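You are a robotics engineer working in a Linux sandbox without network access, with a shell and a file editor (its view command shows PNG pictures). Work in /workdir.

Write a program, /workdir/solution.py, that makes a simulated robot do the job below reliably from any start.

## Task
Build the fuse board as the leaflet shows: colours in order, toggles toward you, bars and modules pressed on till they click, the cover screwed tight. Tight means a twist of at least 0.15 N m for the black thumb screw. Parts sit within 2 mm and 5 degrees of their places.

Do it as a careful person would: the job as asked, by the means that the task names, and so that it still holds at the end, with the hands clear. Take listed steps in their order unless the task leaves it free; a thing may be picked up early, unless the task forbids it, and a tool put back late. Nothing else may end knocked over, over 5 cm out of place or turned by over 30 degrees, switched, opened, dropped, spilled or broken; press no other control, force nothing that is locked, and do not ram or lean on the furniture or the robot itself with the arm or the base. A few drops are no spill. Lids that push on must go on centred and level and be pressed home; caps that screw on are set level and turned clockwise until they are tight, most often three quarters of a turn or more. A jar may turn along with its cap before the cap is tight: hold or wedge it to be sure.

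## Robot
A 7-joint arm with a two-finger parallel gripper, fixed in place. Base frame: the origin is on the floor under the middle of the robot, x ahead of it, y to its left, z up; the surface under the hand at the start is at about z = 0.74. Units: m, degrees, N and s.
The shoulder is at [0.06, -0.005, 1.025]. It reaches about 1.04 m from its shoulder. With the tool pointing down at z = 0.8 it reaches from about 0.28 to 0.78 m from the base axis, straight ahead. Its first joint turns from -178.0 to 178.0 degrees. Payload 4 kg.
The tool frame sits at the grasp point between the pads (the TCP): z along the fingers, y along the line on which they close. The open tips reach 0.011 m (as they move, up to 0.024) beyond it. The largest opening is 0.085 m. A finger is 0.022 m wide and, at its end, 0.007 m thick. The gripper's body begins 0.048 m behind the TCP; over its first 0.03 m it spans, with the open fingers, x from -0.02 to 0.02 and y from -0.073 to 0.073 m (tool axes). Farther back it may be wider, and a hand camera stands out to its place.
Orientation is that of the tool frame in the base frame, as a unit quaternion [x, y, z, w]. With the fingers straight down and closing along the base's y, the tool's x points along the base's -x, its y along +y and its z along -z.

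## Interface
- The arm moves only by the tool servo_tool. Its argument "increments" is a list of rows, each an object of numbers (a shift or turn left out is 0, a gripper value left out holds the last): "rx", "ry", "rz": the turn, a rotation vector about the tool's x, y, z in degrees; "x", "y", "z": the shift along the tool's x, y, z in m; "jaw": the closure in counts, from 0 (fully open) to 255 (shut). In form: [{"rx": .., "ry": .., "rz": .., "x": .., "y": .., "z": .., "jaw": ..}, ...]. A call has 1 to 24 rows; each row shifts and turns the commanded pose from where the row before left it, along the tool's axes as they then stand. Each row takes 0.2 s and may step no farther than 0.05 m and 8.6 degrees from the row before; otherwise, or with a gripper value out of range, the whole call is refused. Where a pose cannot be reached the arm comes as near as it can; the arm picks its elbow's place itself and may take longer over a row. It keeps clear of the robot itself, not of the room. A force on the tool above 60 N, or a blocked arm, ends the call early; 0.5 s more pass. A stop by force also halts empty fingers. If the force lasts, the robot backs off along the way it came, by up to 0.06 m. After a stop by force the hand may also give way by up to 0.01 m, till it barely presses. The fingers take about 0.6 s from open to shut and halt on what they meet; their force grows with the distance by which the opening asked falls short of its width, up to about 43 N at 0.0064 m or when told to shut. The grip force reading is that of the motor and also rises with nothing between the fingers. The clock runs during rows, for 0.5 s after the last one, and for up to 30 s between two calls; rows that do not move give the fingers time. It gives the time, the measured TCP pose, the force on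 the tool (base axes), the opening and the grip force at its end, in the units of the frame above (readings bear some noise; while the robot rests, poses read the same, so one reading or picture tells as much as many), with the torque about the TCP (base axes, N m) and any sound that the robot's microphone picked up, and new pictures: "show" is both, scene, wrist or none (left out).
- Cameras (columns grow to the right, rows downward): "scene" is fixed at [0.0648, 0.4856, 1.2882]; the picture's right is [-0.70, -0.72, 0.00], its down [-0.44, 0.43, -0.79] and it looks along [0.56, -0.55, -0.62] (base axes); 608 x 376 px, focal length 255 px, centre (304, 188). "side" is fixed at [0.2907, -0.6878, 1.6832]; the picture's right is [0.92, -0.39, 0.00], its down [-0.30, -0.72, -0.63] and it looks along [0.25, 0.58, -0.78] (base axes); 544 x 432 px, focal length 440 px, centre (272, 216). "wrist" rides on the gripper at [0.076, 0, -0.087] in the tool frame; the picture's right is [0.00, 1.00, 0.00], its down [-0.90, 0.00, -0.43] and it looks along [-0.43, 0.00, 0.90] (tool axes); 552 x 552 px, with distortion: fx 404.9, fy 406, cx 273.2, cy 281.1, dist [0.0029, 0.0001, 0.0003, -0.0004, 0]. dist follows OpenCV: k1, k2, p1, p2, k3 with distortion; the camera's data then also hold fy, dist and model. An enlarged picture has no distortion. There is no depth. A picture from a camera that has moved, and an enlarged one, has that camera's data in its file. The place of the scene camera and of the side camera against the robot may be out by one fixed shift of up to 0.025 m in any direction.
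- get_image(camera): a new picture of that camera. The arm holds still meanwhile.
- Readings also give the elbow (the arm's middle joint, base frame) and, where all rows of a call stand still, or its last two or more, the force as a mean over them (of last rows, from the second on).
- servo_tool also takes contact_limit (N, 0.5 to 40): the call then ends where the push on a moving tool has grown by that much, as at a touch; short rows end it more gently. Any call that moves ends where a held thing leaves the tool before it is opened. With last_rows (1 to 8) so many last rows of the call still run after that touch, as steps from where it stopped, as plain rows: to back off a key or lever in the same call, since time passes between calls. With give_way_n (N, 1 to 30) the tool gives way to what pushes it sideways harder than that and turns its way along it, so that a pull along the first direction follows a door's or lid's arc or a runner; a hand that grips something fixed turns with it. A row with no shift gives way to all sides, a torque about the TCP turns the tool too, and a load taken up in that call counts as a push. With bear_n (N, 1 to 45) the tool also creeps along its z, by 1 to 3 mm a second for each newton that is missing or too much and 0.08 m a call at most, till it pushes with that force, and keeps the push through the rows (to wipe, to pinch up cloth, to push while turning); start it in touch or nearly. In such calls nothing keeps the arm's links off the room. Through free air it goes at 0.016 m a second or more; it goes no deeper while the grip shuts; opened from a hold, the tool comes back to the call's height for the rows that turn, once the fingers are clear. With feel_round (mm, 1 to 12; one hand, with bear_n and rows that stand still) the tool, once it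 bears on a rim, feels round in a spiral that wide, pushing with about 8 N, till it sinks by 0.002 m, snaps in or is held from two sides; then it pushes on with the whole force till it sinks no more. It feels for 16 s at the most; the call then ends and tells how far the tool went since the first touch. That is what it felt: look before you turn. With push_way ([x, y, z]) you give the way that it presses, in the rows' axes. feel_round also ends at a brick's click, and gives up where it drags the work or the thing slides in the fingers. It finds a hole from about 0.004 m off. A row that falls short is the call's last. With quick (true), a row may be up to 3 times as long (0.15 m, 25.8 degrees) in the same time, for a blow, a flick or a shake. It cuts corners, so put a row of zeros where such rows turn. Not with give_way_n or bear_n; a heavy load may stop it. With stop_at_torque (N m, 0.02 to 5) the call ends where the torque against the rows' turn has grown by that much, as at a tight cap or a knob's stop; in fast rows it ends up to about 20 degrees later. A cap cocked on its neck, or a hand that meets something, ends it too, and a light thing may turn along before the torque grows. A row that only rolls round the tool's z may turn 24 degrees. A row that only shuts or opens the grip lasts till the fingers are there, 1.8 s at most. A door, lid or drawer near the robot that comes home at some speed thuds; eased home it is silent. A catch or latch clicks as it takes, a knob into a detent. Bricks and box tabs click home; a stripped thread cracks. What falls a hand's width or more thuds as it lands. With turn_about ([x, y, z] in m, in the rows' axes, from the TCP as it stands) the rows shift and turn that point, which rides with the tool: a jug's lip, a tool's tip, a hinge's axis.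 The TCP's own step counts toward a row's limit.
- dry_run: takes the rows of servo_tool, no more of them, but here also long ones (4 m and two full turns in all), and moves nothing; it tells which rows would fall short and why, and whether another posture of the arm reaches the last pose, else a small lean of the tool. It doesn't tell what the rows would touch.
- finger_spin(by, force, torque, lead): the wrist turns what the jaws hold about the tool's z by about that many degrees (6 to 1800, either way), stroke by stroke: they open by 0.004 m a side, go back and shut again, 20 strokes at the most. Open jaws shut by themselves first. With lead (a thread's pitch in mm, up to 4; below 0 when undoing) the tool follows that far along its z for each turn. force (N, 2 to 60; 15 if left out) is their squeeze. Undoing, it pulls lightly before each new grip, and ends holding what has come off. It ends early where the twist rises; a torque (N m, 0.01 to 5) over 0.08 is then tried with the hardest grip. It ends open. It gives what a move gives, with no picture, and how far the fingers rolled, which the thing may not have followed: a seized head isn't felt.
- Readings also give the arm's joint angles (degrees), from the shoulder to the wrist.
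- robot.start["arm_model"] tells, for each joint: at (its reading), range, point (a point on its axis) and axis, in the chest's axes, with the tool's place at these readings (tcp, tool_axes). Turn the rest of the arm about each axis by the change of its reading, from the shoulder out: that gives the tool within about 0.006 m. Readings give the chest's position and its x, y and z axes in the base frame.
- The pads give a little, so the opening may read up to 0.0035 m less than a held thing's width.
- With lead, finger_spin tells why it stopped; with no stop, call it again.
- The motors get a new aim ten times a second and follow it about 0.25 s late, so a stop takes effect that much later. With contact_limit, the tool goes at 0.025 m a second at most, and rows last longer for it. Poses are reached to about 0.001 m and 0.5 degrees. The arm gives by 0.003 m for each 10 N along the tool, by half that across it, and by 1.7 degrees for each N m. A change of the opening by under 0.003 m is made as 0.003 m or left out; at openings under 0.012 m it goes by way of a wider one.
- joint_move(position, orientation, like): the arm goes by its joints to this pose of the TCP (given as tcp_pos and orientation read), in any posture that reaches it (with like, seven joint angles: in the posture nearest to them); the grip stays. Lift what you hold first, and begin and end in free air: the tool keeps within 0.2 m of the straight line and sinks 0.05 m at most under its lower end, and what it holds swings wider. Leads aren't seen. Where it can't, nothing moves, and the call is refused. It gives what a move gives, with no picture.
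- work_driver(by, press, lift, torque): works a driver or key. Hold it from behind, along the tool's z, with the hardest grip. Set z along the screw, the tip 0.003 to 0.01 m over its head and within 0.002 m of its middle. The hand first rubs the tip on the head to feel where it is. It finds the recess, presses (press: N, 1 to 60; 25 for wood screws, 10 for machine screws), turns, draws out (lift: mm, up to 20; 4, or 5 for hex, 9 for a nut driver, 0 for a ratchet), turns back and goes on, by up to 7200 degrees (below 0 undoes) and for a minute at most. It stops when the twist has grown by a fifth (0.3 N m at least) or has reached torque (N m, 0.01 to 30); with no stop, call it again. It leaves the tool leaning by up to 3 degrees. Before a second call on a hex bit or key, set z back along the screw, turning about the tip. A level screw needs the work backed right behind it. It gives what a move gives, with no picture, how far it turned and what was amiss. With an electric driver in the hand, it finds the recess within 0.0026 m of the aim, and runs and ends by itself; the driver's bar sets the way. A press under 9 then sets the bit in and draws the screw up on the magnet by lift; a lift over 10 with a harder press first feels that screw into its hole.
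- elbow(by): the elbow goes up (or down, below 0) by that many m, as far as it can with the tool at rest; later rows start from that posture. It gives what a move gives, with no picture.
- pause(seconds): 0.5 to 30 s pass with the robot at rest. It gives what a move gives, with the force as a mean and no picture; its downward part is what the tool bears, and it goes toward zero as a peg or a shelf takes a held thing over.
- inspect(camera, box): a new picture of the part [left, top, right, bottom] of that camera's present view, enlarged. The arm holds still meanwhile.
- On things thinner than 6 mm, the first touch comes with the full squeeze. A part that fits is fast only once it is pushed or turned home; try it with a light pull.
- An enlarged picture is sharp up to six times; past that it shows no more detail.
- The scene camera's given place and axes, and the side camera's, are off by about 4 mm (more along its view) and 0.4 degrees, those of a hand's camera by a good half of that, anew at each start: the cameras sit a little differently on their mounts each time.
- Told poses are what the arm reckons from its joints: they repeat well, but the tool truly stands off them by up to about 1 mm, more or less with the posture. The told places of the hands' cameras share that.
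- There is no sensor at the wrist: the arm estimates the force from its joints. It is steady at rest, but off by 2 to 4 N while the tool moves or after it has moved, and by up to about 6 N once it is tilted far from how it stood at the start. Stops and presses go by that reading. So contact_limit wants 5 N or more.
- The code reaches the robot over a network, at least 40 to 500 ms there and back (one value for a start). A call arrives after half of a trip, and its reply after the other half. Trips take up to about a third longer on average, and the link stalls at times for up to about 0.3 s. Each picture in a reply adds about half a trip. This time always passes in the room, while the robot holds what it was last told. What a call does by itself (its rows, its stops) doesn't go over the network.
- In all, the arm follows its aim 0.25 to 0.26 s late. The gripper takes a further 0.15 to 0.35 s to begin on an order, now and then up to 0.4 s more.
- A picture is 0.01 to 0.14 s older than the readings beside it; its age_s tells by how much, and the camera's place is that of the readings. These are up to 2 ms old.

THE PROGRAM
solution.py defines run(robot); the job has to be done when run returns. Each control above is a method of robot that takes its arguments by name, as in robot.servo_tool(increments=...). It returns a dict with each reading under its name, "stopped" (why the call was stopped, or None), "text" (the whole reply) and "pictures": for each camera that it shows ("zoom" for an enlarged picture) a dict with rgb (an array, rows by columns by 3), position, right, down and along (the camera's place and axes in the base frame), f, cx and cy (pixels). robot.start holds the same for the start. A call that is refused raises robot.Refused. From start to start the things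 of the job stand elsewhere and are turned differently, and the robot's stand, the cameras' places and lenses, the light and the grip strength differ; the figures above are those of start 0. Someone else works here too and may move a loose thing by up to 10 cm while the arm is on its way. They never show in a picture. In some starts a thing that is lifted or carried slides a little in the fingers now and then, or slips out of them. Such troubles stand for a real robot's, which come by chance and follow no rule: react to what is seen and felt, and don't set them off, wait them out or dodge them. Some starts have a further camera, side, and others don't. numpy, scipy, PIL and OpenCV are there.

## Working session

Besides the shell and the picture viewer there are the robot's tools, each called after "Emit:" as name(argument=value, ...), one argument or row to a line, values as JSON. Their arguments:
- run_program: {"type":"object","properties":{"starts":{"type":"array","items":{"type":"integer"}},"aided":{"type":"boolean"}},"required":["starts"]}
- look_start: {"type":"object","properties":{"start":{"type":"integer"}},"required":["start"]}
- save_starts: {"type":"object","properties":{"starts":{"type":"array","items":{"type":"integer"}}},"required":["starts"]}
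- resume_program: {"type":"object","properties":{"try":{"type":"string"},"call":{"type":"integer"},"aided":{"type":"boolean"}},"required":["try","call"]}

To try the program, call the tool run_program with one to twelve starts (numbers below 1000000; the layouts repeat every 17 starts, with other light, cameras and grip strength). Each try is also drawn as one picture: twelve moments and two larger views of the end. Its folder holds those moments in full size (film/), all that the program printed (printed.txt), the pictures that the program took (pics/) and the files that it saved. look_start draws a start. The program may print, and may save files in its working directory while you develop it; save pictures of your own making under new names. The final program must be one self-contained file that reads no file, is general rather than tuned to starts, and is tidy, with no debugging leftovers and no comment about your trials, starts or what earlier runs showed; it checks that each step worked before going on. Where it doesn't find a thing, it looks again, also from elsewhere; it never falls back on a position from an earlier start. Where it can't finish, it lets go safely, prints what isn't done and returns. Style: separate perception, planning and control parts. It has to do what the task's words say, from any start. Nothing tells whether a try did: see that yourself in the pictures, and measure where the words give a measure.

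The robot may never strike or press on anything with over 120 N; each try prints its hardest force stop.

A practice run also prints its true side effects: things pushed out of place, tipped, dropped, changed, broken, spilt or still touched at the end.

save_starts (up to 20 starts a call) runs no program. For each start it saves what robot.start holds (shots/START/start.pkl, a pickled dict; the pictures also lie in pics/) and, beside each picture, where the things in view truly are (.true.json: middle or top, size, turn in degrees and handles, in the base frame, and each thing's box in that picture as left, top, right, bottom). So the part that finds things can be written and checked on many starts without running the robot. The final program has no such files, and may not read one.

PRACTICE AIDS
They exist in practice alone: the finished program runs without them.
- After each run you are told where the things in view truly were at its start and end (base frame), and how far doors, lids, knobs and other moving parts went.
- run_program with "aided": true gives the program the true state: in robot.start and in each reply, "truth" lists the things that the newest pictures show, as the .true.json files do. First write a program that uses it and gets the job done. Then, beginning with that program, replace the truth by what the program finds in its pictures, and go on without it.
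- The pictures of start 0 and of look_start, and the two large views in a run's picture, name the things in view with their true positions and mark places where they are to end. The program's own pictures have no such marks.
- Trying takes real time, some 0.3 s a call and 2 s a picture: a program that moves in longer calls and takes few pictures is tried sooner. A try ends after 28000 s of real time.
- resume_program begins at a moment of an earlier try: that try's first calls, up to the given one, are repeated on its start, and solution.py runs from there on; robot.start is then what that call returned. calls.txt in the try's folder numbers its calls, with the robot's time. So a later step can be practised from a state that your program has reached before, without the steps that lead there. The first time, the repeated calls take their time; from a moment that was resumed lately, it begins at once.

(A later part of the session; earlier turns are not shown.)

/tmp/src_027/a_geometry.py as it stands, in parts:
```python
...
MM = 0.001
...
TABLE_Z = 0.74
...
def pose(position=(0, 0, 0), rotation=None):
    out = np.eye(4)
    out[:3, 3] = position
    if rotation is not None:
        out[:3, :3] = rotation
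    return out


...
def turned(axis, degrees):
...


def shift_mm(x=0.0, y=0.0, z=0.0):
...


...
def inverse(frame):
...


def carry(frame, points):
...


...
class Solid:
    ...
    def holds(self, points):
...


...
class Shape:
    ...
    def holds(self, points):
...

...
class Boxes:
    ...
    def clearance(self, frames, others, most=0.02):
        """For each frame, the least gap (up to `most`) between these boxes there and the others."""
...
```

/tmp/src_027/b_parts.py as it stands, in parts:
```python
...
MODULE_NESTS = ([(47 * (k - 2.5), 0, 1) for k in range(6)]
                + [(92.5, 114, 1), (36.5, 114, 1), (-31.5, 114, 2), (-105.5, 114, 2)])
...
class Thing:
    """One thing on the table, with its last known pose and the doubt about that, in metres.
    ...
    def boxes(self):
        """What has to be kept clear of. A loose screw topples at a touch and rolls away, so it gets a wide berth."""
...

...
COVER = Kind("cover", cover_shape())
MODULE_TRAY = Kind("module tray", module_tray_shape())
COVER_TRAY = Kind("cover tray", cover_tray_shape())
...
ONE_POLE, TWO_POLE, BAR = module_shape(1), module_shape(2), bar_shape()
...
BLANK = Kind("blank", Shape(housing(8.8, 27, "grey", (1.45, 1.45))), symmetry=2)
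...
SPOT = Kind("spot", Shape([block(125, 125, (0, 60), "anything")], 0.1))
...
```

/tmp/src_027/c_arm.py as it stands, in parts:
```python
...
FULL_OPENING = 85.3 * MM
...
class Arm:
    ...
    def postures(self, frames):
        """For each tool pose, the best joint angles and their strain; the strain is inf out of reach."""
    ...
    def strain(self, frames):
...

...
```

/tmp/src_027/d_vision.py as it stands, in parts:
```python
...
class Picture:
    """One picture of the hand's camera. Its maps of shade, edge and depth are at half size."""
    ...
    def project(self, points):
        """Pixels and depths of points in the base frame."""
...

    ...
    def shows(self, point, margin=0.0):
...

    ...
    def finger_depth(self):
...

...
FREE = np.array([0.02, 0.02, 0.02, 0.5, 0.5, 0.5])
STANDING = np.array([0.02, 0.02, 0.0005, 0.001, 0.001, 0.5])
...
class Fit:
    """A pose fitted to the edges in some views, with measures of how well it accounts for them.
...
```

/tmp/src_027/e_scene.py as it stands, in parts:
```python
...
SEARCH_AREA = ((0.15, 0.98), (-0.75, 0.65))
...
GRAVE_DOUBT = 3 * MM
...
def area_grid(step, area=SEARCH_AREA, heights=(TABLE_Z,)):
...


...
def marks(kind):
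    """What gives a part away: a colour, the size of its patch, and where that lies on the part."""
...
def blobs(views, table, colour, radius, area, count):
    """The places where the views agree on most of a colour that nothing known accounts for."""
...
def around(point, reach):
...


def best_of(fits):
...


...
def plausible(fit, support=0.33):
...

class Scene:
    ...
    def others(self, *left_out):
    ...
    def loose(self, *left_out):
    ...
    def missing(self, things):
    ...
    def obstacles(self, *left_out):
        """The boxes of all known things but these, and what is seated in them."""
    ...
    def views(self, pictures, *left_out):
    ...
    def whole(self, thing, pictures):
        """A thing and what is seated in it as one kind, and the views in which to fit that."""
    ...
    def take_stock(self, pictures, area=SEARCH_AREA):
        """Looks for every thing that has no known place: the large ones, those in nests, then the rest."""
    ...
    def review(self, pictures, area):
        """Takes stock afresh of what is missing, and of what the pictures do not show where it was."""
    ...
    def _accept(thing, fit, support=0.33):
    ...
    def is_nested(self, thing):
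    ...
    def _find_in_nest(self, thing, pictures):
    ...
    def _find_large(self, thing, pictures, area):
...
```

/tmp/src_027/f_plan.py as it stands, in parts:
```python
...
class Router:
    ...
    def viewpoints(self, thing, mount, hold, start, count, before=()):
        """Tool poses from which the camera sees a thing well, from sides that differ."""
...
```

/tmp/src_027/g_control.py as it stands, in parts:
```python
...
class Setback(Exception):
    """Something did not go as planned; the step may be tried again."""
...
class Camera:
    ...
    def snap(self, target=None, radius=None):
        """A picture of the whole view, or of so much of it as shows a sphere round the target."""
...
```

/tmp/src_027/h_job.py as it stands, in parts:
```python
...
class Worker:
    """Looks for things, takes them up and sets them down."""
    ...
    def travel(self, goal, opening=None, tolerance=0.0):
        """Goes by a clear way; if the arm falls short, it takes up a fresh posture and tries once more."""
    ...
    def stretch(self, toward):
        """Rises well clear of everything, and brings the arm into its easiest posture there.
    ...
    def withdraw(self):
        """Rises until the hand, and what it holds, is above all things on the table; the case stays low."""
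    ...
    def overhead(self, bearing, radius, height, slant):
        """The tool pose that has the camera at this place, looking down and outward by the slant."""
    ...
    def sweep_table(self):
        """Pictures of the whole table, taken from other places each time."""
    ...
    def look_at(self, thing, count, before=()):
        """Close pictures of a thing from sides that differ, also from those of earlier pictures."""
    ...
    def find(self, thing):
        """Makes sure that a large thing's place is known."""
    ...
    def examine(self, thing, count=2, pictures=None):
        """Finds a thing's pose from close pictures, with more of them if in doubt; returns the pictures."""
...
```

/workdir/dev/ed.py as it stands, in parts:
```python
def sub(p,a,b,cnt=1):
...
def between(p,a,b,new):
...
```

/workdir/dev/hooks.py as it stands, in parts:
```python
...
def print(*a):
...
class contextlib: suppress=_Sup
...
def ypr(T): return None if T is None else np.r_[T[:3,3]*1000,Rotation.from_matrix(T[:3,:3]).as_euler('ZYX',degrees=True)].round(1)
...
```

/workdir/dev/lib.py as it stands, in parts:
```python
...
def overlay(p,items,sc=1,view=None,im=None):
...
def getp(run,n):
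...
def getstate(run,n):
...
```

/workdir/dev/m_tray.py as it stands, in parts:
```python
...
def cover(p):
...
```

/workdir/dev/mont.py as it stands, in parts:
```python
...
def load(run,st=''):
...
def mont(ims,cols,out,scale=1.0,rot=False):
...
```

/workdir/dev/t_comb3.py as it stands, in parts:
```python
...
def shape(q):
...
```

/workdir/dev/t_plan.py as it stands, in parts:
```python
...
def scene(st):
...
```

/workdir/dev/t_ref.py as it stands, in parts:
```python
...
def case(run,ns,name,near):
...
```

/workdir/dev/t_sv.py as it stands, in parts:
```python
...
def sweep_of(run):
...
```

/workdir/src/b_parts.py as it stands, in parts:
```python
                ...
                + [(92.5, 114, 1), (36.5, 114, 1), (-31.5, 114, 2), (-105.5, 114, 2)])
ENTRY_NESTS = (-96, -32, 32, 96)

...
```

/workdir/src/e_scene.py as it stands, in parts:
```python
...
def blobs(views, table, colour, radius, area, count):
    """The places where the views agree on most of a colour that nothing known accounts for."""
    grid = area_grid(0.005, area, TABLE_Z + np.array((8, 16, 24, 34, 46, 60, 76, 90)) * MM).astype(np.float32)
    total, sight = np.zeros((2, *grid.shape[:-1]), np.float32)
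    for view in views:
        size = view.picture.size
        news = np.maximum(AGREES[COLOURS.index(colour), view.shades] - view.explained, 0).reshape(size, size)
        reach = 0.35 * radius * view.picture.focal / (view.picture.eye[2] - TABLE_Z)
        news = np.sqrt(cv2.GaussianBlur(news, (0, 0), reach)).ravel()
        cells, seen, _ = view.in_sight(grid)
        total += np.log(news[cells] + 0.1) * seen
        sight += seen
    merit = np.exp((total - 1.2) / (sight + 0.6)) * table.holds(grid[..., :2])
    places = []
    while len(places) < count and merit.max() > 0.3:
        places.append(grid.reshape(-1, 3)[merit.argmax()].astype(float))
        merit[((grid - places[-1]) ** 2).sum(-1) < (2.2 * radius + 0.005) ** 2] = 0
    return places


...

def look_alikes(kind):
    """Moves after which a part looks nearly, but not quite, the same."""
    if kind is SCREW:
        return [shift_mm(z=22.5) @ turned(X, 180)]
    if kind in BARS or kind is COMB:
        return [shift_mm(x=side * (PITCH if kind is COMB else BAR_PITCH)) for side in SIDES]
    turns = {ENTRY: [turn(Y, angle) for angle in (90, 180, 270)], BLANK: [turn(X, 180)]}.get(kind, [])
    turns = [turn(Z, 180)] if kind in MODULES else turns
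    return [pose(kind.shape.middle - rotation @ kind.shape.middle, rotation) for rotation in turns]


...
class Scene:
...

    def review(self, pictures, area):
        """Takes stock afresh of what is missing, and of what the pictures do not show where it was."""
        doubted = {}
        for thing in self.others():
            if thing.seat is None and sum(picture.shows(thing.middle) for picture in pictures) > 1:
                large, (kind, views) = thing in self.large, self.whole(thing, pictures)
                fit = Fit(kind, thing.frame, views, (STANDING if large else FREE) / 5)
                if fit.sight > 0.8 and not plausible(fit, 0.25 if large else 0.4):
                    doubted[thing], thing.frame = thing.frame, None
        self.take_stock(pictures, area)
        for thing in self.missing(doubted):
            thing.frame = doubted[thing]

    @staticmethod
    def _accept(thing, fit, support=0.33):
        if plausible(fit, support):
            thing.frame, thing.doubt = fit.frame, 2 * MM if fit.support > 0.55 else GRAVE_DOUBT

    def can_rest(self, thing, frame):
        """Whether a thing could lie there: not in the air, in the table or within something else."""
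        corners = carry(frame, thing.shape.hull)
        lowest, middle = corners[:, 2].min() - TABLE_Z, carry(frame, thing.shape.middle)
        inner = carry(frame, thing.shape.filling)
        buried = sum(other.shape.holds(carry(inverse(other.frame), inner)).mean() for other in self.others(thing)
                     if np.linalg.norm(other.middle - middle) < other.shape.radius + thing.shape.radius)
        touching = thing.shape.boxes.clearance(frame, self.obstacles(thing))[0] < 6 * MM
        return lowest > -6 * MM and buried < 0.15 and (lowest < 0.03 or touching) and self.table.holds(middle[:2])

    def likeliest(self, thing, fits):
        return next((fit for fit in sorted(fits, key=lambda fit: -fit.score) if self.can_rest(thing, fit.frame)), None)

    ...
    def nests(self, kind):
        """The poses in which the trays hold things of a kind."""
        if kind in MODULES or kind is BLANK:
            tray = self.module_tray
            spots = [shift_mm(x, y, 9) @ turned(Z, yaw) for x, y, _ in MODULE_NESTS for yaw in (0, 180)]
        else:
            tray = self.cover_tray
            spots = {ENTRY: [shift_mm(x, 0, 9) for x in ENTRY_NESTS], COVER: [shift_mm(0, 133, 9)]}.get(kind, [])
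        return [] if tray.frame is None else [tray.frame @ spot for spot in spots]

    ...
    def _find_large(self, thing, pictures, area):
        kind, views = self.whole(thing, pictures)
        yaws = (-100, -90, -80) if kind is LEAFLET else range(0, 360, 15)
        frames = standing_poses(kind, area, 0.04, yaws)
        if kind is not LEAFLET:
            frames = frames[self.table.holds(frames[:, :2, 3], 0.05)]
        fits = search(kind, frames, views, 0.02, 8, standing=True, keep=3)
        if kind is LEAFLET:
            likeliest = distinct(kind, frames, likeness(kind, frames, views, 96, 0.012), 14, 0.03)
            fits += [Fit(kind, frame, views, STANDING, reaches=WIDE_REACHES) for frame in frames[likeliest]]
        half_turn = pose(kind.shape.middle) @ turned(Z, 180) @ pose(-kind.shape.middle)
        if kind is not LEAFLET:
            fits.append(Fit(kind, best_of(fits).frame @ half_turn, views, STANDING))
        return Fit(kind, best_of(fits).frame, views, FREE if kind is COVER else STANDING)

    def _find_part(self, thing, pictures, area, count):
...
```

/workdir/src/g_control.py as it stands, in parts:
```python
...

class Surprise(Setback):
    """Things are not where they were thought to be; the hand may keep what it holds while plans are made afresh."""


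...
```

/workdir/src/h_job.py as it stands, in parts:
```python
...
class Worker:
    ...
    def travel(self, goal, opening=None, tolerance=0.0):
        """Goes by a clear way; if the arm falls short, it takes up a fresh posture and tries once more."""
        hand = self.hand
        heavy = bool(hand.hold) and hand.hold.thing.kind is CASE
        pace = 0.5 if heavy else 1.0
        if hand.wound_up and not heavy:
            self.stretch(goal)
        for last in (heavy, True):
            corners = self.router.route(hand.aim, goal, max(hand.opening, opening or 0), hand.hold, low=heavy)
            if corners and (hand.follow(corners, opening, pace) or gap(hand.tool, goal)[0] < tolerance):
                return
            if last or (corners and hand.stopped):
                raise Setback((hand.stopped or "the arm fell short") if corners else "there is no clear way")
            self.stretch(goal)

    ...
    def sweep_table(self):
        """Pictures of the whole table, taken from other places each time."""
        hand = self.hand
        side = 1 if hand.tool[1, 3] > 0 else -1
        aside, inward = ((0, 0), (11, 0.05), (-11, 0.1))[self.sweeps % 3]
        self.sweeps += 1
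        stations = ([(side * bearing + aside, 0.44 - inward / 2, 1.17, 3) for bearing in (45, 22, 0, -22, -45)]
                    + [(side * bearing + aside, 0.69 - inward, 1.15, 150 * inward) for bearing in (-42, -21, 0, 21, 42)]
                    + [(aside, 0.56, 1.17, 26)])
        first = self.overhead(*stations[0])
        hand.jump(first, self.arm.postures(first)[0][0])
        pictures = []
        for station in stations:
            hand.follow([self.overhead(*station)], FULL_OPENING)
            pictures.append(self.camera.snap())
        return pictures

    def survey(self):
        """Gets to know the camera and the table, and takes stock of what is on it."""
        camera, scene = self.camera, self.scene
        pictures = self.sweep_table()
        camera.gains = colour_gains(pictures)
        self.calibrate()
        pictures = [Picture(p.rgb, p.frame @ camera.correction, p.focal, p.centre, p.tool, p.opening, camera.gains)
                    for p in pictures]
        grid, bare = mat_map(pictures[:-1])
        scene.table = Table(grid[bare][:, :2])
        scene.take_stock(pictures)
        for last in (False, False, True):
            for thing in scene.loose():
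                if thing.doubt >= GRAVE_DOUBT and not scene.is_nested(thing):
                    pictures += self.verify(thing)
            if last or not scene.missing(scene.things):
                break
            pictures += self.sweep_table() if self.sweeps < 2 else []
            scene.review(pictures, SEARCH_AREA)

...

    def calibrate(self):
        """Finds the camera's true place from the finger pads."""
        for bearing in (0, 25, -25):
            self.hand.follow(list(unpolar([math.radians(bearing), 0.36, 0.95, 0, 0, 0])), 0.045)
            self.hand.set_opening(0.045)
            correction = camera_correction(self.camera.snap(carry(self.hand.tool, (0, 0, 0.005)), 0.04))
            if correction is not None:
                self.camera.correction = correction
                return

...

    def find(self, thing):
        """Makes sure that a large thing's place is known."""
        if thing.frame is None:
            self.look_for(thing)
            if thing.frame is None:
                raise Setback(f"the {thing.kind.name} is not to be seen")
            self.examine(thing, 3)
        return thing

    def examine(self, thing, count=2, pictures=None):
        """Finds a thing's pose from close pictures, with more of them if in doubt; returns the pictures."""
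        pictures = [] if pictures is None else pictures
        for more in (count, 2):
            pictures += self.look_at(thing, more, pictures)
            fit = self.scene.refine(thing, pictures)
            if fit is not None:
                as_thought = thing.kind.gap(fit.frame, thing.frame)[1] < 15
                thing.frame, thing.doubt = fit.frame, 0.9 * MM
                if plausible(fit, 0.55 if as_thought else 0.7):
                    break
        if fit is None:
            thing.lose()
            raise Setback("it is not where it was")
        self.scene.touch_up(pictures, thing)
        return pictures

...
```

```bash
cd /workdir; cat > dev/t_x.py <<'EOF'
exec(open('/workdir/dev/t_sv.py').read().split("if __name__")[0])
for run in ['026_start107','027_start116','027_start124','027_start129','024_start90','026_start112']:
    sc,P=sweep_of(run); F=pickle.load(open(f'/tmp/sv_{run}.pkl','rb')); sc.case.frame=F[0]
    V=sc.views(P,sc.module_tray)
    def fs(f): return f'{ypr(f.frame)[:4]} sc{f.score:.2f} agr{f.agreement:.2f} new{f.news:.2f} sup{f.support:.2f}'
    print(run)
    for d in (0,-5,5):
        print('  ',d,fs(Fit(MODULE_TRAY,F[1]@shift_mm(y=d),V,STANDING)), '|', fs(Fit(MODULE_TRAY,F[1]@shift_mm(y=d),V,STANDING,reaches=(2.5,1.5,0.8,0.5))))
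    if run=='027_start124':
        f=Fit(MODULE_TRAY,F[1],V,STANDING)
        mont([overlay(P[i],[(MODULE_TRAY,f.frame)],2,V[i])[:800,:] for i in (0,1)]+[overlay(P[i],[(MODULE_TRAY,f.frame)],2,V[i])[200:1000,:] for i in (8,9)],2,'/workdir/v/a.png',0.75)
EOF
python dev/t_x.py
```

```text
026_start107
   0 [558.1 342.5 738.5 -90. ] sc2.62 agr0.65 new0.64 sup0.42 | [558.1 342.5 738.5 -90. ] sc2.62 agr0.65 new0.64 sup0.42
   -5 [553.4 342.5 738.6 -89.9] sc2.78 agr0.65 new0.64 sup0.50 | [553.4 342.5 738.6 -89.9] sc2.78 agr0.65 new0.64 sup0.50
   5 [564.3 342.4 738.5 -90. ] sc2.48 agr0.62 new0.59 sup0.38 | [564.1 342.4 738.5 -90. ] sc2.47 agr0.62 new0.59 sup0.38
027_start116
   0 [560.5 142.3 739.5 -90.1] sc2.56 agr0.61 new0.59 sup0.43 | [560.5 142.3 739.5 -90.1] sc2.56 agr0.61 new0.59 sup0.43
   -5 [555.7 142.3 739.7 -90. ] sc2.74 agr0.62 new0.60 sup0.51 | [555.7 142.3 739.7 -90. ] sc2.74 agr0.62 new0.61 sup0.51
   5 [564.7 142.3 739.1 -90.1] sc2.39 agr0.59 new0.55 sup0.37 | [565.2 142.3 739.2 -90.1] sc2.37 agr0.59 new0.55 sup0.37
027_start124
   0 [559.4 343.  740.6 -90.1] sc2.60 agr0.66 new0.65 sup0.40 | [559.4 343.  740.6 -90.1] sc2.60 agr0.66 new0.65 sup0.40
   -5 [554.1 342.9 740.5 -90. ] sc2.72 agr0.64 new0.62 sup0.48 | [554.1 342.9 740.5 -90. ] sc2.71 agr0.64 new0.62 sup0.48
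   5 [562.2 343.  740.3 -90. ] sc2.49 agr0.63 new0.62 sup0.37 | [562.8 343.  740.3 -90.1] sc2.47 agr0.63 new0.61 sup0.36
027_start129
   0 [557.2 190.3 740.  -91.5] sc2.36 agr0.62 new0.59 sup0.33 | [557.2 190.3 740.  -91.5] sc2.36 agr0.62 new0.59 sup0.33
   -5 [552.5 190.3 740.2 -91.5] sc2.41 agr0.62 new0.59 sup0.35 | [552.5 190.3 740.2 -91.5] sc2.41 agr0.62 new0.59 sup0.35
   5 [561.6 190.5 740.  -91.8] sc2.30 agr0.61 new0.58 sup0.31 | [561.9 190.3 740.  -91.7] sc2.30 agr0.61 new0.58 sup0.30
024_start90
   0 [554.7 342.6 739.7 -90. ] sc2.73 agr0.65 new0.64 sup0.47 | [554.7 342.6 739.7 -90. ] sc2.73 agr0.65 new0.64 sup0.47
   -5 [549.  342.6 739.5 -90. ] sc2.52 agr0.64 new0.62 sup0.38 | [549.  342.6 739.5 -90. ] sc2.52 agr0.64 new0.62 sup0.38
   5 [559.1 342.6 739.5 -90.1] sc2.55 agr0.63 new0.62 sup0.40 | [559.1 342.6 739.5 -90.1] sc2.55 agr0.63 new0.62 sup0.40
026_start112
   0 [553.8 192.8 740.1 -90. ] sc2.79 agr0.63 new0.61 sup0.52 | [553.8 192.8 740.1 -90. ] sc2.79 agr0.63 new0.61 sup0.53
   -5 [548.1 192.8 739.9 -90. ] sc2.57 agr0.62 new0.59 sup0.43 | [548.2 192.8 739.9 -90. ] sc2.57 agr0.62 new0.59 sup0.43
   5 [558.7 192.8 739.6 -90. ] sc2.61 agr0.63 new0.61 sup0.44 | [558.7 192.8 739.6 -90. ] sc2.61 agr0.63 new0.61 sup0.44
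```

```bash
cd /workdir; cat dev/ed.py; grep -n "MODULE_NESTS\|SEARCH_AREA\|\.verify\|look_for\|look_at" src/*.py dev/hooks.py
```

```text
def sub(p,a,b,cnt=1):
    s=open(p).read(); assert a in s,(p,a); open(p,'w').write(s.replace(a,b,cnt))
def between(p,a,b,new):
    s=open(p).read(); i=s.index(a); j=s.index(b,i) if b else len(s); open(p,'w').write(s[:i]+new+s[j:])
G,B,A,V,E,F,C,H=['/workdir/src/'+n+'.py' for n in 'a_geometry b_parts c_arm d_vision e_scene f_plan g_control h_job'.split()]
src/b_parts.py:107:MODULE_NESTS = ([(47 * (k - 2.5), 0, 1) for k in range(6)]
src/b_parts.py:114:    for x, y, poles in MODULE_NESTS:
src/e_scene.py:7:SEARCH_AREA = ((0.15, 0.98), (-0.75, 0.65))
src/e_scene.py:11:WHOLE_AREA = Table([(x, y) for x in SEARCH_AREA[0] for y in SEARCH_AREA[1]])
src/e_scene.py:14:def area_grid(step, area=SEARCH_AREA, heights=(TABLE_Z,)):
src/e_scene.py:193:    def take_stock(self, pictures, area=SEARCH_AREA):
src/e_scene.py:286:            spots = [shift_mm(x, y, 9) @ turned(Z, yaw) for x, y, _ in MODULE_NESTS for yaw in (0, 180)]
src/h_job.py:96:                    pictures += self.verify(thing)
src/h_job.py:100:            scene.review(pictures, SEARCH_AREA)
src/h_job.py:121:    def look_at(self, thing, count, before=()):
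src/h_job.py:129:    def look_for(self, thing):
src/h_job.py:135:                pictures += self.look_at(spot, 3, pictures)
src/h_job.py:140:        self.scene.review(self.sweep_table(), SEARCH_AREA)
src/h_job.py:145:            self.look_for(thing)
src/h_job.py:155:            pictures += self.look_at(thing, more, pictures)
src/h_job.py:364:            self.look_for((astray + things)[0])
```

```bash
cd /workdir; python - <<'EOF'
exec(open('/workdir/dev/ed.py').read())
between(B,'MODULE_NESTS = (','ENTRY_NESTS','''BREAKER_NESTS = [(47 * (k - 2.5), 0, 1) for k in range(6)]
WIDE_NESTS = [(-31.5, 114, 2), (-105.5, 114, 2)]
BLANK_NESTS = [(92.5, 114, 1), (36.5, 114, 1)]
''')
sub(B,'for x, y, poles in MODULE_NESTS:','for x, y, poles in BREAKER_NESTS + WIDE_NESTS + BLANK_NESTS:')
sub(E,'''            tray = self.module_tray
            spots = [shift_mm(x, y, 9) @ turned(Z, yaw) for x, y, _ in MODULE_NESTS for yaw in (0, 180)]
''','''            tray = self.module_tray
            nests = BLANK_NESTS if kind is BLANK else WIDE_NESTS if kind.shape is TWO_POLE else BREAKER_NESTS
            spots = [shift_mm(x, y, 9) @ turned(Z, yaw) for x, y, _ in nests for yaw in (0, 180)]
''')
sub(E,'SEARCH_AREA = ((0.15, 0.98), (-0.75, 0.65))\n','SEARCH_AREA = ((0.15, 0.98), (-0.8, 0.76))\nROBOT_RADIUS = 0.25\n')
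sub(E,'''    merit = np.exp((total - 1.2) / (sight + 0.6)) * table.holds(grid[..., :2])
''','''    on_table = table.holds(grid[..., :2]) & (np.hypot(grid[..., 0], grid[..., 1]) > ROBOT_RADIUS)
    merit = np.exp((total - 1.2) / (sight + 0.6)) * on_table
''')
sub(E,'''def look_alikes(kind):''','''def polished(fit, views, slack):
    """Edges that run side by side can trap the fit of a large thing: this hops on while that makes it better."""
    middle = pose(fit.kind.shape.middle)
    hops = [middle @ hop @ inverse(middle)
            for side in SIDES for hop in (shift_mm(x=5 * side), shift_mm(y=5 * side), turned(Z, 1.5 * side))]
    for _ in range(4):
        other = best_of(Fit(fit.kind, fit.frame @ hop, views, slack) for hop in hops)
        if other.score < fit.score + 0.01:
            break
        fit = other
    return fit


def look_alikes(kind):''')
sub(E,'''        return Fit(kind, best_of(fits).frame, views, FREE if kind is COVER else STANDING)
''','''        slack = FREE if kind is COVER else STANDING
        return polished(Fit(kind, best_of(fits).frame, views, slack), views, slack)
''')
between(E,'    def review(self, pictures, area):','    @staticmethod','''    def review(self, pictures, area):
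        """Takes stock afresh of what is missing, in grave doubt, or not shown where it was."""
        doubted = {}
        for thing in self.others():
            if thing.seat is None and sum(picture.shows(thing.middle) for picture in pictures) > 1:
                large, (kind, views) = thing in self.large, self.whole(thing, pictures)
                fit = Fit(kind, thing.frame, views, (STANDING if large else FREE) / 5)
                believed = plausible(fit, 0.25) if large else plausible(fit, 0.4) and thing.doubt < GRAVE_DOUBT
                if fit.sight > 0.8 and not believed:
                    doubted[thing], thing.frame = thing.frame, None
        self.take_stock(pictures, area)
        for thing in self.missing(doubted):
            if thing in self.large or self.buried(thing, doubted[thing]) < 0.5:
                thing.frame = doubted[thing]

    def hints(self, kind, pictures):
        """The places at which these pictures show something unknown that has the colours of a kind."""
        views = self.views(pictures)
        return [place for colour, radius, _ in marks(kind)
                for place in blobs(views, self.table, colour, radius, SEARCH_AREA, 3)]

''')
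between(E,'    def can_rest(self, thing, frame):','    def likeliest','''    def buried(self, thing, frame):
        """The share of a thing at this pose that would lie within others."""
        middle, inner = carry(frame, thing.shape.middle), carry(frame, thing.shape.filling)
        return sum(other.shape.holds(carry(inverse(other.frame), inner)).mean() for other in self.others(thing)
                   if np.linalg.norm(other.middle - middle) < other.shape.radius + thing.shape.radius)

    def can_rest(self, thing, frame):
        """Whether a thing could lie there: not in the air, in the table or within something else."""
        lowest = carry(frame, thing.shape.hull)[:, 2].min() - TABLE_Z
        borne = lowest < 0.03 or thing.shape.boxes.clearance(frame, self.obstacles(thing))[0] < 6 * MM
        on_table = self.table.holds(carry(frame, thing.shape.middle)[:2])
        return on_table and borne and lowest > -6 * MM and self.buried(thing, frame) < 0.15

''')
sub(C,'''class Surprise(Setback):''','''class OutOfReach(Setback):
    """The arm found no way to a pose, though nothing stopped it."""


class Surprise(Setback):''')
sub(H,'''            if last or (corners and hand.stopped):
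                raise Setback((hand.stopped or "the arm fell short") if corners else "there is no clear way")
''','''            if corners and hand.stopped:
                raise Setback(hand.stopped)
            if last:
                raise OutOfReach("the arm fell short" if corners else "there is no clear way")
''')
between(H,'        stations = ([(side','        first = self.overhead','''        ends = [(end * side * 54, 0.46 + inward, 1.17, 24 - 100 * inward) for end in (1, -1)]
        near = [(side * bearing + aside, 0.44 - inward / 2, 1.17, 3) for bearing in (45, 22, 0, -22, -45)]
        far = [(side * bearing + aside, 0.69 - inward, 1.15, 150 * inward) for bearing in (-42, -21, 0, 21, 42)]
        stations = [ends[0], *near, ends[1], *far, (aside, 0.56, 1.17, 26)]
''')
between(H,'        for last in (False, False, True):','    def calibrate','''        self.follow_up(pictures)
        if scene.missing(scene.things):
            self.look_over(pictures)

''')
between(H,'    def look_at(self','    def find(self','''    def look_at(self, thing, count, before=()):
        """Close pictures of a thing from sides that differ, also from those of earlier pictures."""
        pictures, eyes = [], [picture.eye for picture in before]
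        for tool in self.router.viewpoints(thing, self.camera.mount, self.hand.hold, self.hand.aim, count, eyes):
            with contextlib.suppress(OutOfReach):
                self.travel(tool, FULL_OPENING, tolerance=0.03)
                pictures.append(self.camera.snap(thing.middle, thing.shape.radius + 0.018))
        return pictures

    def look_round(self, place, reach, before=()):
        """Takes stock of what lies round a place; returns the pictures, with the earlier ones."""
        pictures = [*before, *self.look_at(Thing(SPOT, pose((*place[:2], TABLE_Z))), 3, before)]
        self.scene.review(pictures, around(place, reach))
        self.verify_finds()
        return pictures

    def look_over(self, before=()):
        """Takes stock of the whole table afresh."""
        self.stretch(self.hand.aim)
        pictures = [*before, *self.sweep_table()]
        self.scene.review(pictures, SEARCH_AREA)
        self.follow_up(pictures)

    def follow_up(self, pictures):
        """Takes a closer look at doubtful finds, and at whatever in these pictures might be a missing part."""
        self.verify_finds()
        visited = []
        for thing in self.scene.parts:
            for place in self.scene.hints(thing.kind, pictures) if self.scene.missing([thing]) else []:
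                if thing.frame is None and all(np.linalg.norm(place - other) > 0.06 for other in visited):
                    visited.append(place)
                    self.look_round(place, 0.1)

    def verify_finds(self):
        """Examines the doubtful finds, and so drops the false ones."""
        for thing in self.scene.loose():
            if thing.doubt >= GRAVE_DOUBT and not self.scene.is_nested(thing):
                try:
                    self.examine(thing)
                except Setback:
                    self.withdraw()

    def look_for(self, thing):
        """Looks round where a thing was last seen, and then over the whole table."""
        place, thing.last_seen, pictures = thing.last_seen, None, []
        for reach in (0.14, 0.24) if place is not None else ():
            pictures = self.look_round(place, reach, pictures)
            if any(t.kind is thing.kind and t.seat is None for t in self.scene.others()):
                return
        self.look_over()

''')
sub(H,'''    def examine(self, thing, count=2, pictures=None):
        """Finds a thing's pose from close pictures, with more of them if in doubt; returns the pictures."""
        pictures = [] if pictures is None else pictures
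''','''    def examine(self, thing, count=2):
        """Finds a thing's pose from close pictures, with more of them if in doubt; returns the pictures."""
        pictures = []
''')
EOF
cat > dev/t_x.py <<'EOF'
exec(open('/workdir/dev/lib.py').read())
p0,_=getp('027_start116',3); M=inverse(p0.tool)@p0.frame; s,sc,seats,pl=getstate('027_start116',57)
class W: overhead=Worker.overhead
w=W(); w.camera=W(); w.camera.mount=M
for aside,inward in ((0, 0), (11, 0.05), (-11, 0.1)):
    side=1
    ends = [(end * side * 54, 0.46 + inward, 1.17, 24 - 100 * inward) for end in (1, -1)]
    near = [(side * bearing + aside, 0.44 - inward / 2, 1.17, 3) for bearing in (45, 22, 0, -22, -45)]
    far = [(side * bearing + aside, 0.69 - inward, 1.15, 150 * inward) for bearing in (-42, -21, 0, 21, 42)]
    G=area_grid(0.04,((0.2,0.96),(-0.8,0.8)),(0.76,))[:,:,0]; c=np.zeros(G.shape[:2],int)
    for st in [ends[0], *near, ends[1], *far, (aside, 0.56, 1.17, 26)]:
        T=w.overhead(*st); p=Picture(p0.rgb,T@M,p0.focal,p0.centre,T,0.085)
        if st in ends: print(T[:3,3],pl.arm.strain(T),pl.arm.postures(T)[0][0])
        cells,ins=p.cells(p.project(G)[0]); c+=ins&(p.finger_depth.flat[cells]==np.inf)
    if not aside:
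        for row,x in zip(c[::-1],G[::-1,0,0]): print(f'{x:.2f}',''.join(str(v) if v else '.' for v in row[::-1]))
EOF
python dev/t_x.py
```

```text
[0.34 0.39 1.06] [2.33] [ 54.11  -0.74   0.   127.54   1.04   3.8   -1.08]
[ 0.34 -0.39  1.06] [2.32] [-52.84  -1.74   0.   128.51  12.72   3.93 -13.42]
0.92 111111..11122333332223333322111..111111.
0.88 1111113222122333333233333322122231111111
0.84 1111133322212333344244333321222333111111
0.80 1111233332223445555655554432223333211111
0.76 1112223333335555555755555553323332221111
0.72 1122223334445644555765544564443332222111
0.68 1222222455544653545554534654555432222211
0.64 2222223555553443545554534445555532222221
0.60 2222224555454444555556544455455542222222
0.56 2222233454444445555455554454445433222222
0.52 2222333454344555565456555554345433322221
0.48 1223333344444554422122445544444333332211
0.44 1133333344455521222122212555444333333111
0.40 1223332334454322222322222345444323332211
0.36 1122322234442222333333322224443222322111
0.32 1112222233421223344344332212443222221111
0.28 1111222232211223332323332211222222211111
0.24 11111112222112222.....222211222211111111
0.20 ..111.1121.11221.......12211.1211.1111..
[0.36 0.42 1.05] [0.71] [ 54.09   5.3   -0.   116.97   0.21  13.33  -0.23]
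[ 0.36 -0.42  1.05] [0.72] [-53.07   4.36  -0.   118.03   2.79  13.23  -3.35]
[0.39 0.45 1.05] [0.01] [ 54.07  11.63  -0.   105.45   0.08  23.53  -0.1 ]
[ 0.39 -0.45  1.05] [0.02] [-53.22  10.71  -0.   106.63   1.21  23.27  -1.68]
```

```bash
cd /workdir; sed -i 's/(end \* side \* 54, 0.46 + inward, 1.17, 24 - 100 \* inward)/(end * side * 54, 0.53 + inward \/ 2, 1.17, 17 - 50 * inward)/' src/h_job.py dev/t_x.py; python dev/t_x.py | sed -n '1,2p;8,17p;22,30p'; time python dev/t_sv.py 024,025,026,027 2>&1 | tee /tmp/sv_new.txt | cut -c1-200 | awk 'NF>4'; awk '{s+=substr($3,2)} END {print s/NR}' /tmp/sv_new.txt
```

```text
[0.37 0.43 1.05] [0.31] [ 54.08   7.79   0.   112.49   0.14  17.33  -0.16]
[ 0.37 -0.43  1.05] [0.32] [-53.14   6.86   0.   113.59   1.92  17.16  -2.44]
0.72 1122223334445644555765544564433332222111
0.68 1222222455544653545554534654455432222211
0.64 2222223555553443545554534444555532222221
0.60 2222224555453444555556544445455542222222
0.56 2222233454444445555455554454445433222222
0.52 2222333454344555565456555554345433322221
0.48 1223333344444554422122445544444333332211
0.44 1133333344455521222122212555444333333111
0.40 1223332334454222222322222245444323332211
0.36 1122322234441222333333322214443222322111
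[0.38 0.45 1.05] [0.03] [ 54.07  10.98  -0.   106.65   0.09  22.48  -0.11]
[ 0.38 -0.45  1.05] [0.04] [-53.21  10.06  -0.   107.82   1.3   22.23  -1.78]
[0.4  0.46 1.05] [0.] [ 54.07  14.27  -0.   100.52   0.06  27.81  -0.08]
[ 0.4  -0.46  1.05] [0.] [-53.27  13.36  -0.   101.75   0.92  27.5   -1.37]
Still running in the background as job /tmp/bash_jobs.1000/f46480092246 (pid 11788).
```

```bash
tail -n +17 /tmp/bash_jobs.1000/f46480092246/stdout; cat /tmp/bash_jobs.1000/f46480092246/stderr
```

```text
024_start90 L5 t32 doubt1 NO thumb screw
025_start100 L15 t32 doubt1 cable ent:7/58?
025_start89 L4 t33 doubt2 cable ent:355/91?
025_start99 L14 t35 doubt1 cover:410/1? NO blank cable ent:4/90? NO cable entry NO cable entry
026_start106 L4 t30 doubt2 cable ent:5/83? cable ent:3/16
026_start107 L5 t31 doubt0 NO thumb screw
026_start112 L10 t28 doubt3 cable ent:4/168?
027_start116 L14 t29 doubt0 NO cable entry
027_start117 L15 t33 doubt2 cable ent:1/51?
027_start119 L0 t30 doubt2 cable ent:4/22?
027_start124 L5 t32 doubt1 NO thumb screw
29.575

real	10m15.535s
user	19m46.384s
sys	0m7.040s
```

```bash
cd /workdir; cat > dev/t_x.py <<'EOF'
exec(open('/workdir/dev/t_sv.py').read().split("if __name__")[0])
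def fs(f): return f'{ypr(f.frame)[:4]} sc{f.score:.2f} sight{f.sight:.1f} agr{f.agreement:.2f} new{f.news:.2f} sup{f.support:.2f}'
run='025_start99'
sc,P=sweep_of(run); F=pickle.load(open(f'/tmp/sv_{run}.pkl','rb'))
for t,f in zip(sc.large,F): print(t.kind.name,ypr(f))
_s=search
def search(*a,**k):
    r=_s(*a,**k); print(a[0].name,len(a[1])); [print('   ',fs(f)) for f in r]; return r
for t in sc.large:
    f=sc._find_in_nest(t,P) or sc._find_large(t,P,SEARCH_AREA); print('=>',t.kind.name,fs(f)); sc._accept(t,f,0.25)
s,sc2,_,_=getstate(run,sorted(int(f.split('state')[-1][:-4]) for f in glob.glob(f'runs/{run}/state*.pkl'))[1])
sc.cover.frame=None; sc.leaflet.frame=None
print('true',fs(Fit(COVER_TRAY,sc2.cover_tray.frame,sc.views(P,sc.cover_tray),STANDING)))
EOF
python dev/t_x.py
```

```text
case [ 516.6 -160.3  739.8  -89.7   -0.     0. ]
module tray [555.5 142.2 739.9 -89.9   0.   -0. ]
cover tray [ 581.1 -559.2  739.5   -0.9   -0.    -0. ]
cover [ 839.4 -130.1  738.7   89.8    0.3    0.7]
leaflet [ 755.6 -172.8  740.3  -89.9   -0.    -0. ]
case 11712
    [ 516.6 -160.3  739.8  -89.7] sc3.51 sight4.6 agr0.87 new0.83 sup0.66
    [ 516.5 -160.4  740.2   90.3] sc2.85 sight4.5 agr0.80 new0.79 sup0.38
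    [ 516.5 -141.2  739.8  -89.7] sc2.78 sight4.5 agr0.74 new0.70 sup0.42
=> case [ 516.6 -160.3  739.8  -89.7] sc3.52 sight4.6 agr0.87 new0.83 sup0.66
module tray 11308
    [555.5 142.2 739.9 -89.9] sc2.66 sight5.0 agr0.63 new0.61 sup0.46
    [603.4 142.  739.9  90.1] sc2.35 sight4.9 agr0.68 new0.67 sup0.25
    [581.1 120.4 740.1  -1.3] sc2.25 sight4.9 agr0.66 new0.65 sup0.22
=> module tray [555.5 142.2 739.9 -89.9] sc2.66 sight5.0 agr0.63 new0.61 sup0.46
cover tray 11396
    [ 656.7 -486.8  739.9   89.2] sc2.06 sight3.0 agr0.52 new0.51 sup0.26
    [ 501.7 -485.1  740.   -99. ] sc1.97 sight2.8 agr0.49 new0.45 sup0.26
    [ 580.8 -558.4  739.7   -0.8] sc2.20 sight2.9 agr0.51 new0.50 sup0.34
=> cover tray [ 581.1 -559.2  739.5   -0.9] sc2.22 sight2.9 agr0.51 new0.50 sup0.36
cover 11712
    [ 639.7 -488.1  741.2  -91.5] sc2.83 sight2.6 agr0.86 new0.81 sup0.33
    [ 839.4 -129.5  739.8   90. ] sc2.98 sight4.0 agr0.86 new0.84 sup0.39
    [ 842.1 -210.8  739.9   90. ] sc2.83 sight3.6 agr0.86 new0.84 sup0.31
=> cover [ 839.4 -130.1  738.7   89.8] sc3.01 sight4.0 agr0.86 new0.85 sup0.40
leaflet 2457
    [ 755.3 -172.9  740.1  -90. ] sc2.69 sight2.0 agr0.78 new0.20 sup0.60
    [ 791.9 -166.5  740.1  -93.6] sc2.36 sight1.5 agr0.76 new0.28 sup0.41
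    [ 827.3 -140.2  740.1 -111.4] sc2.19 sight1.3 agr0.77 new0.29 sup0.31
=> leaflet [ 755.6 -172.8  740.3  -89.9] sc2.78 sight2.0 agr0.79 new0.21 sup0.64
true [ 507.2 -483.2  740.5  -90.9] sc2.67 sight2.9 agr0.49 new0.48 sup0.60
```

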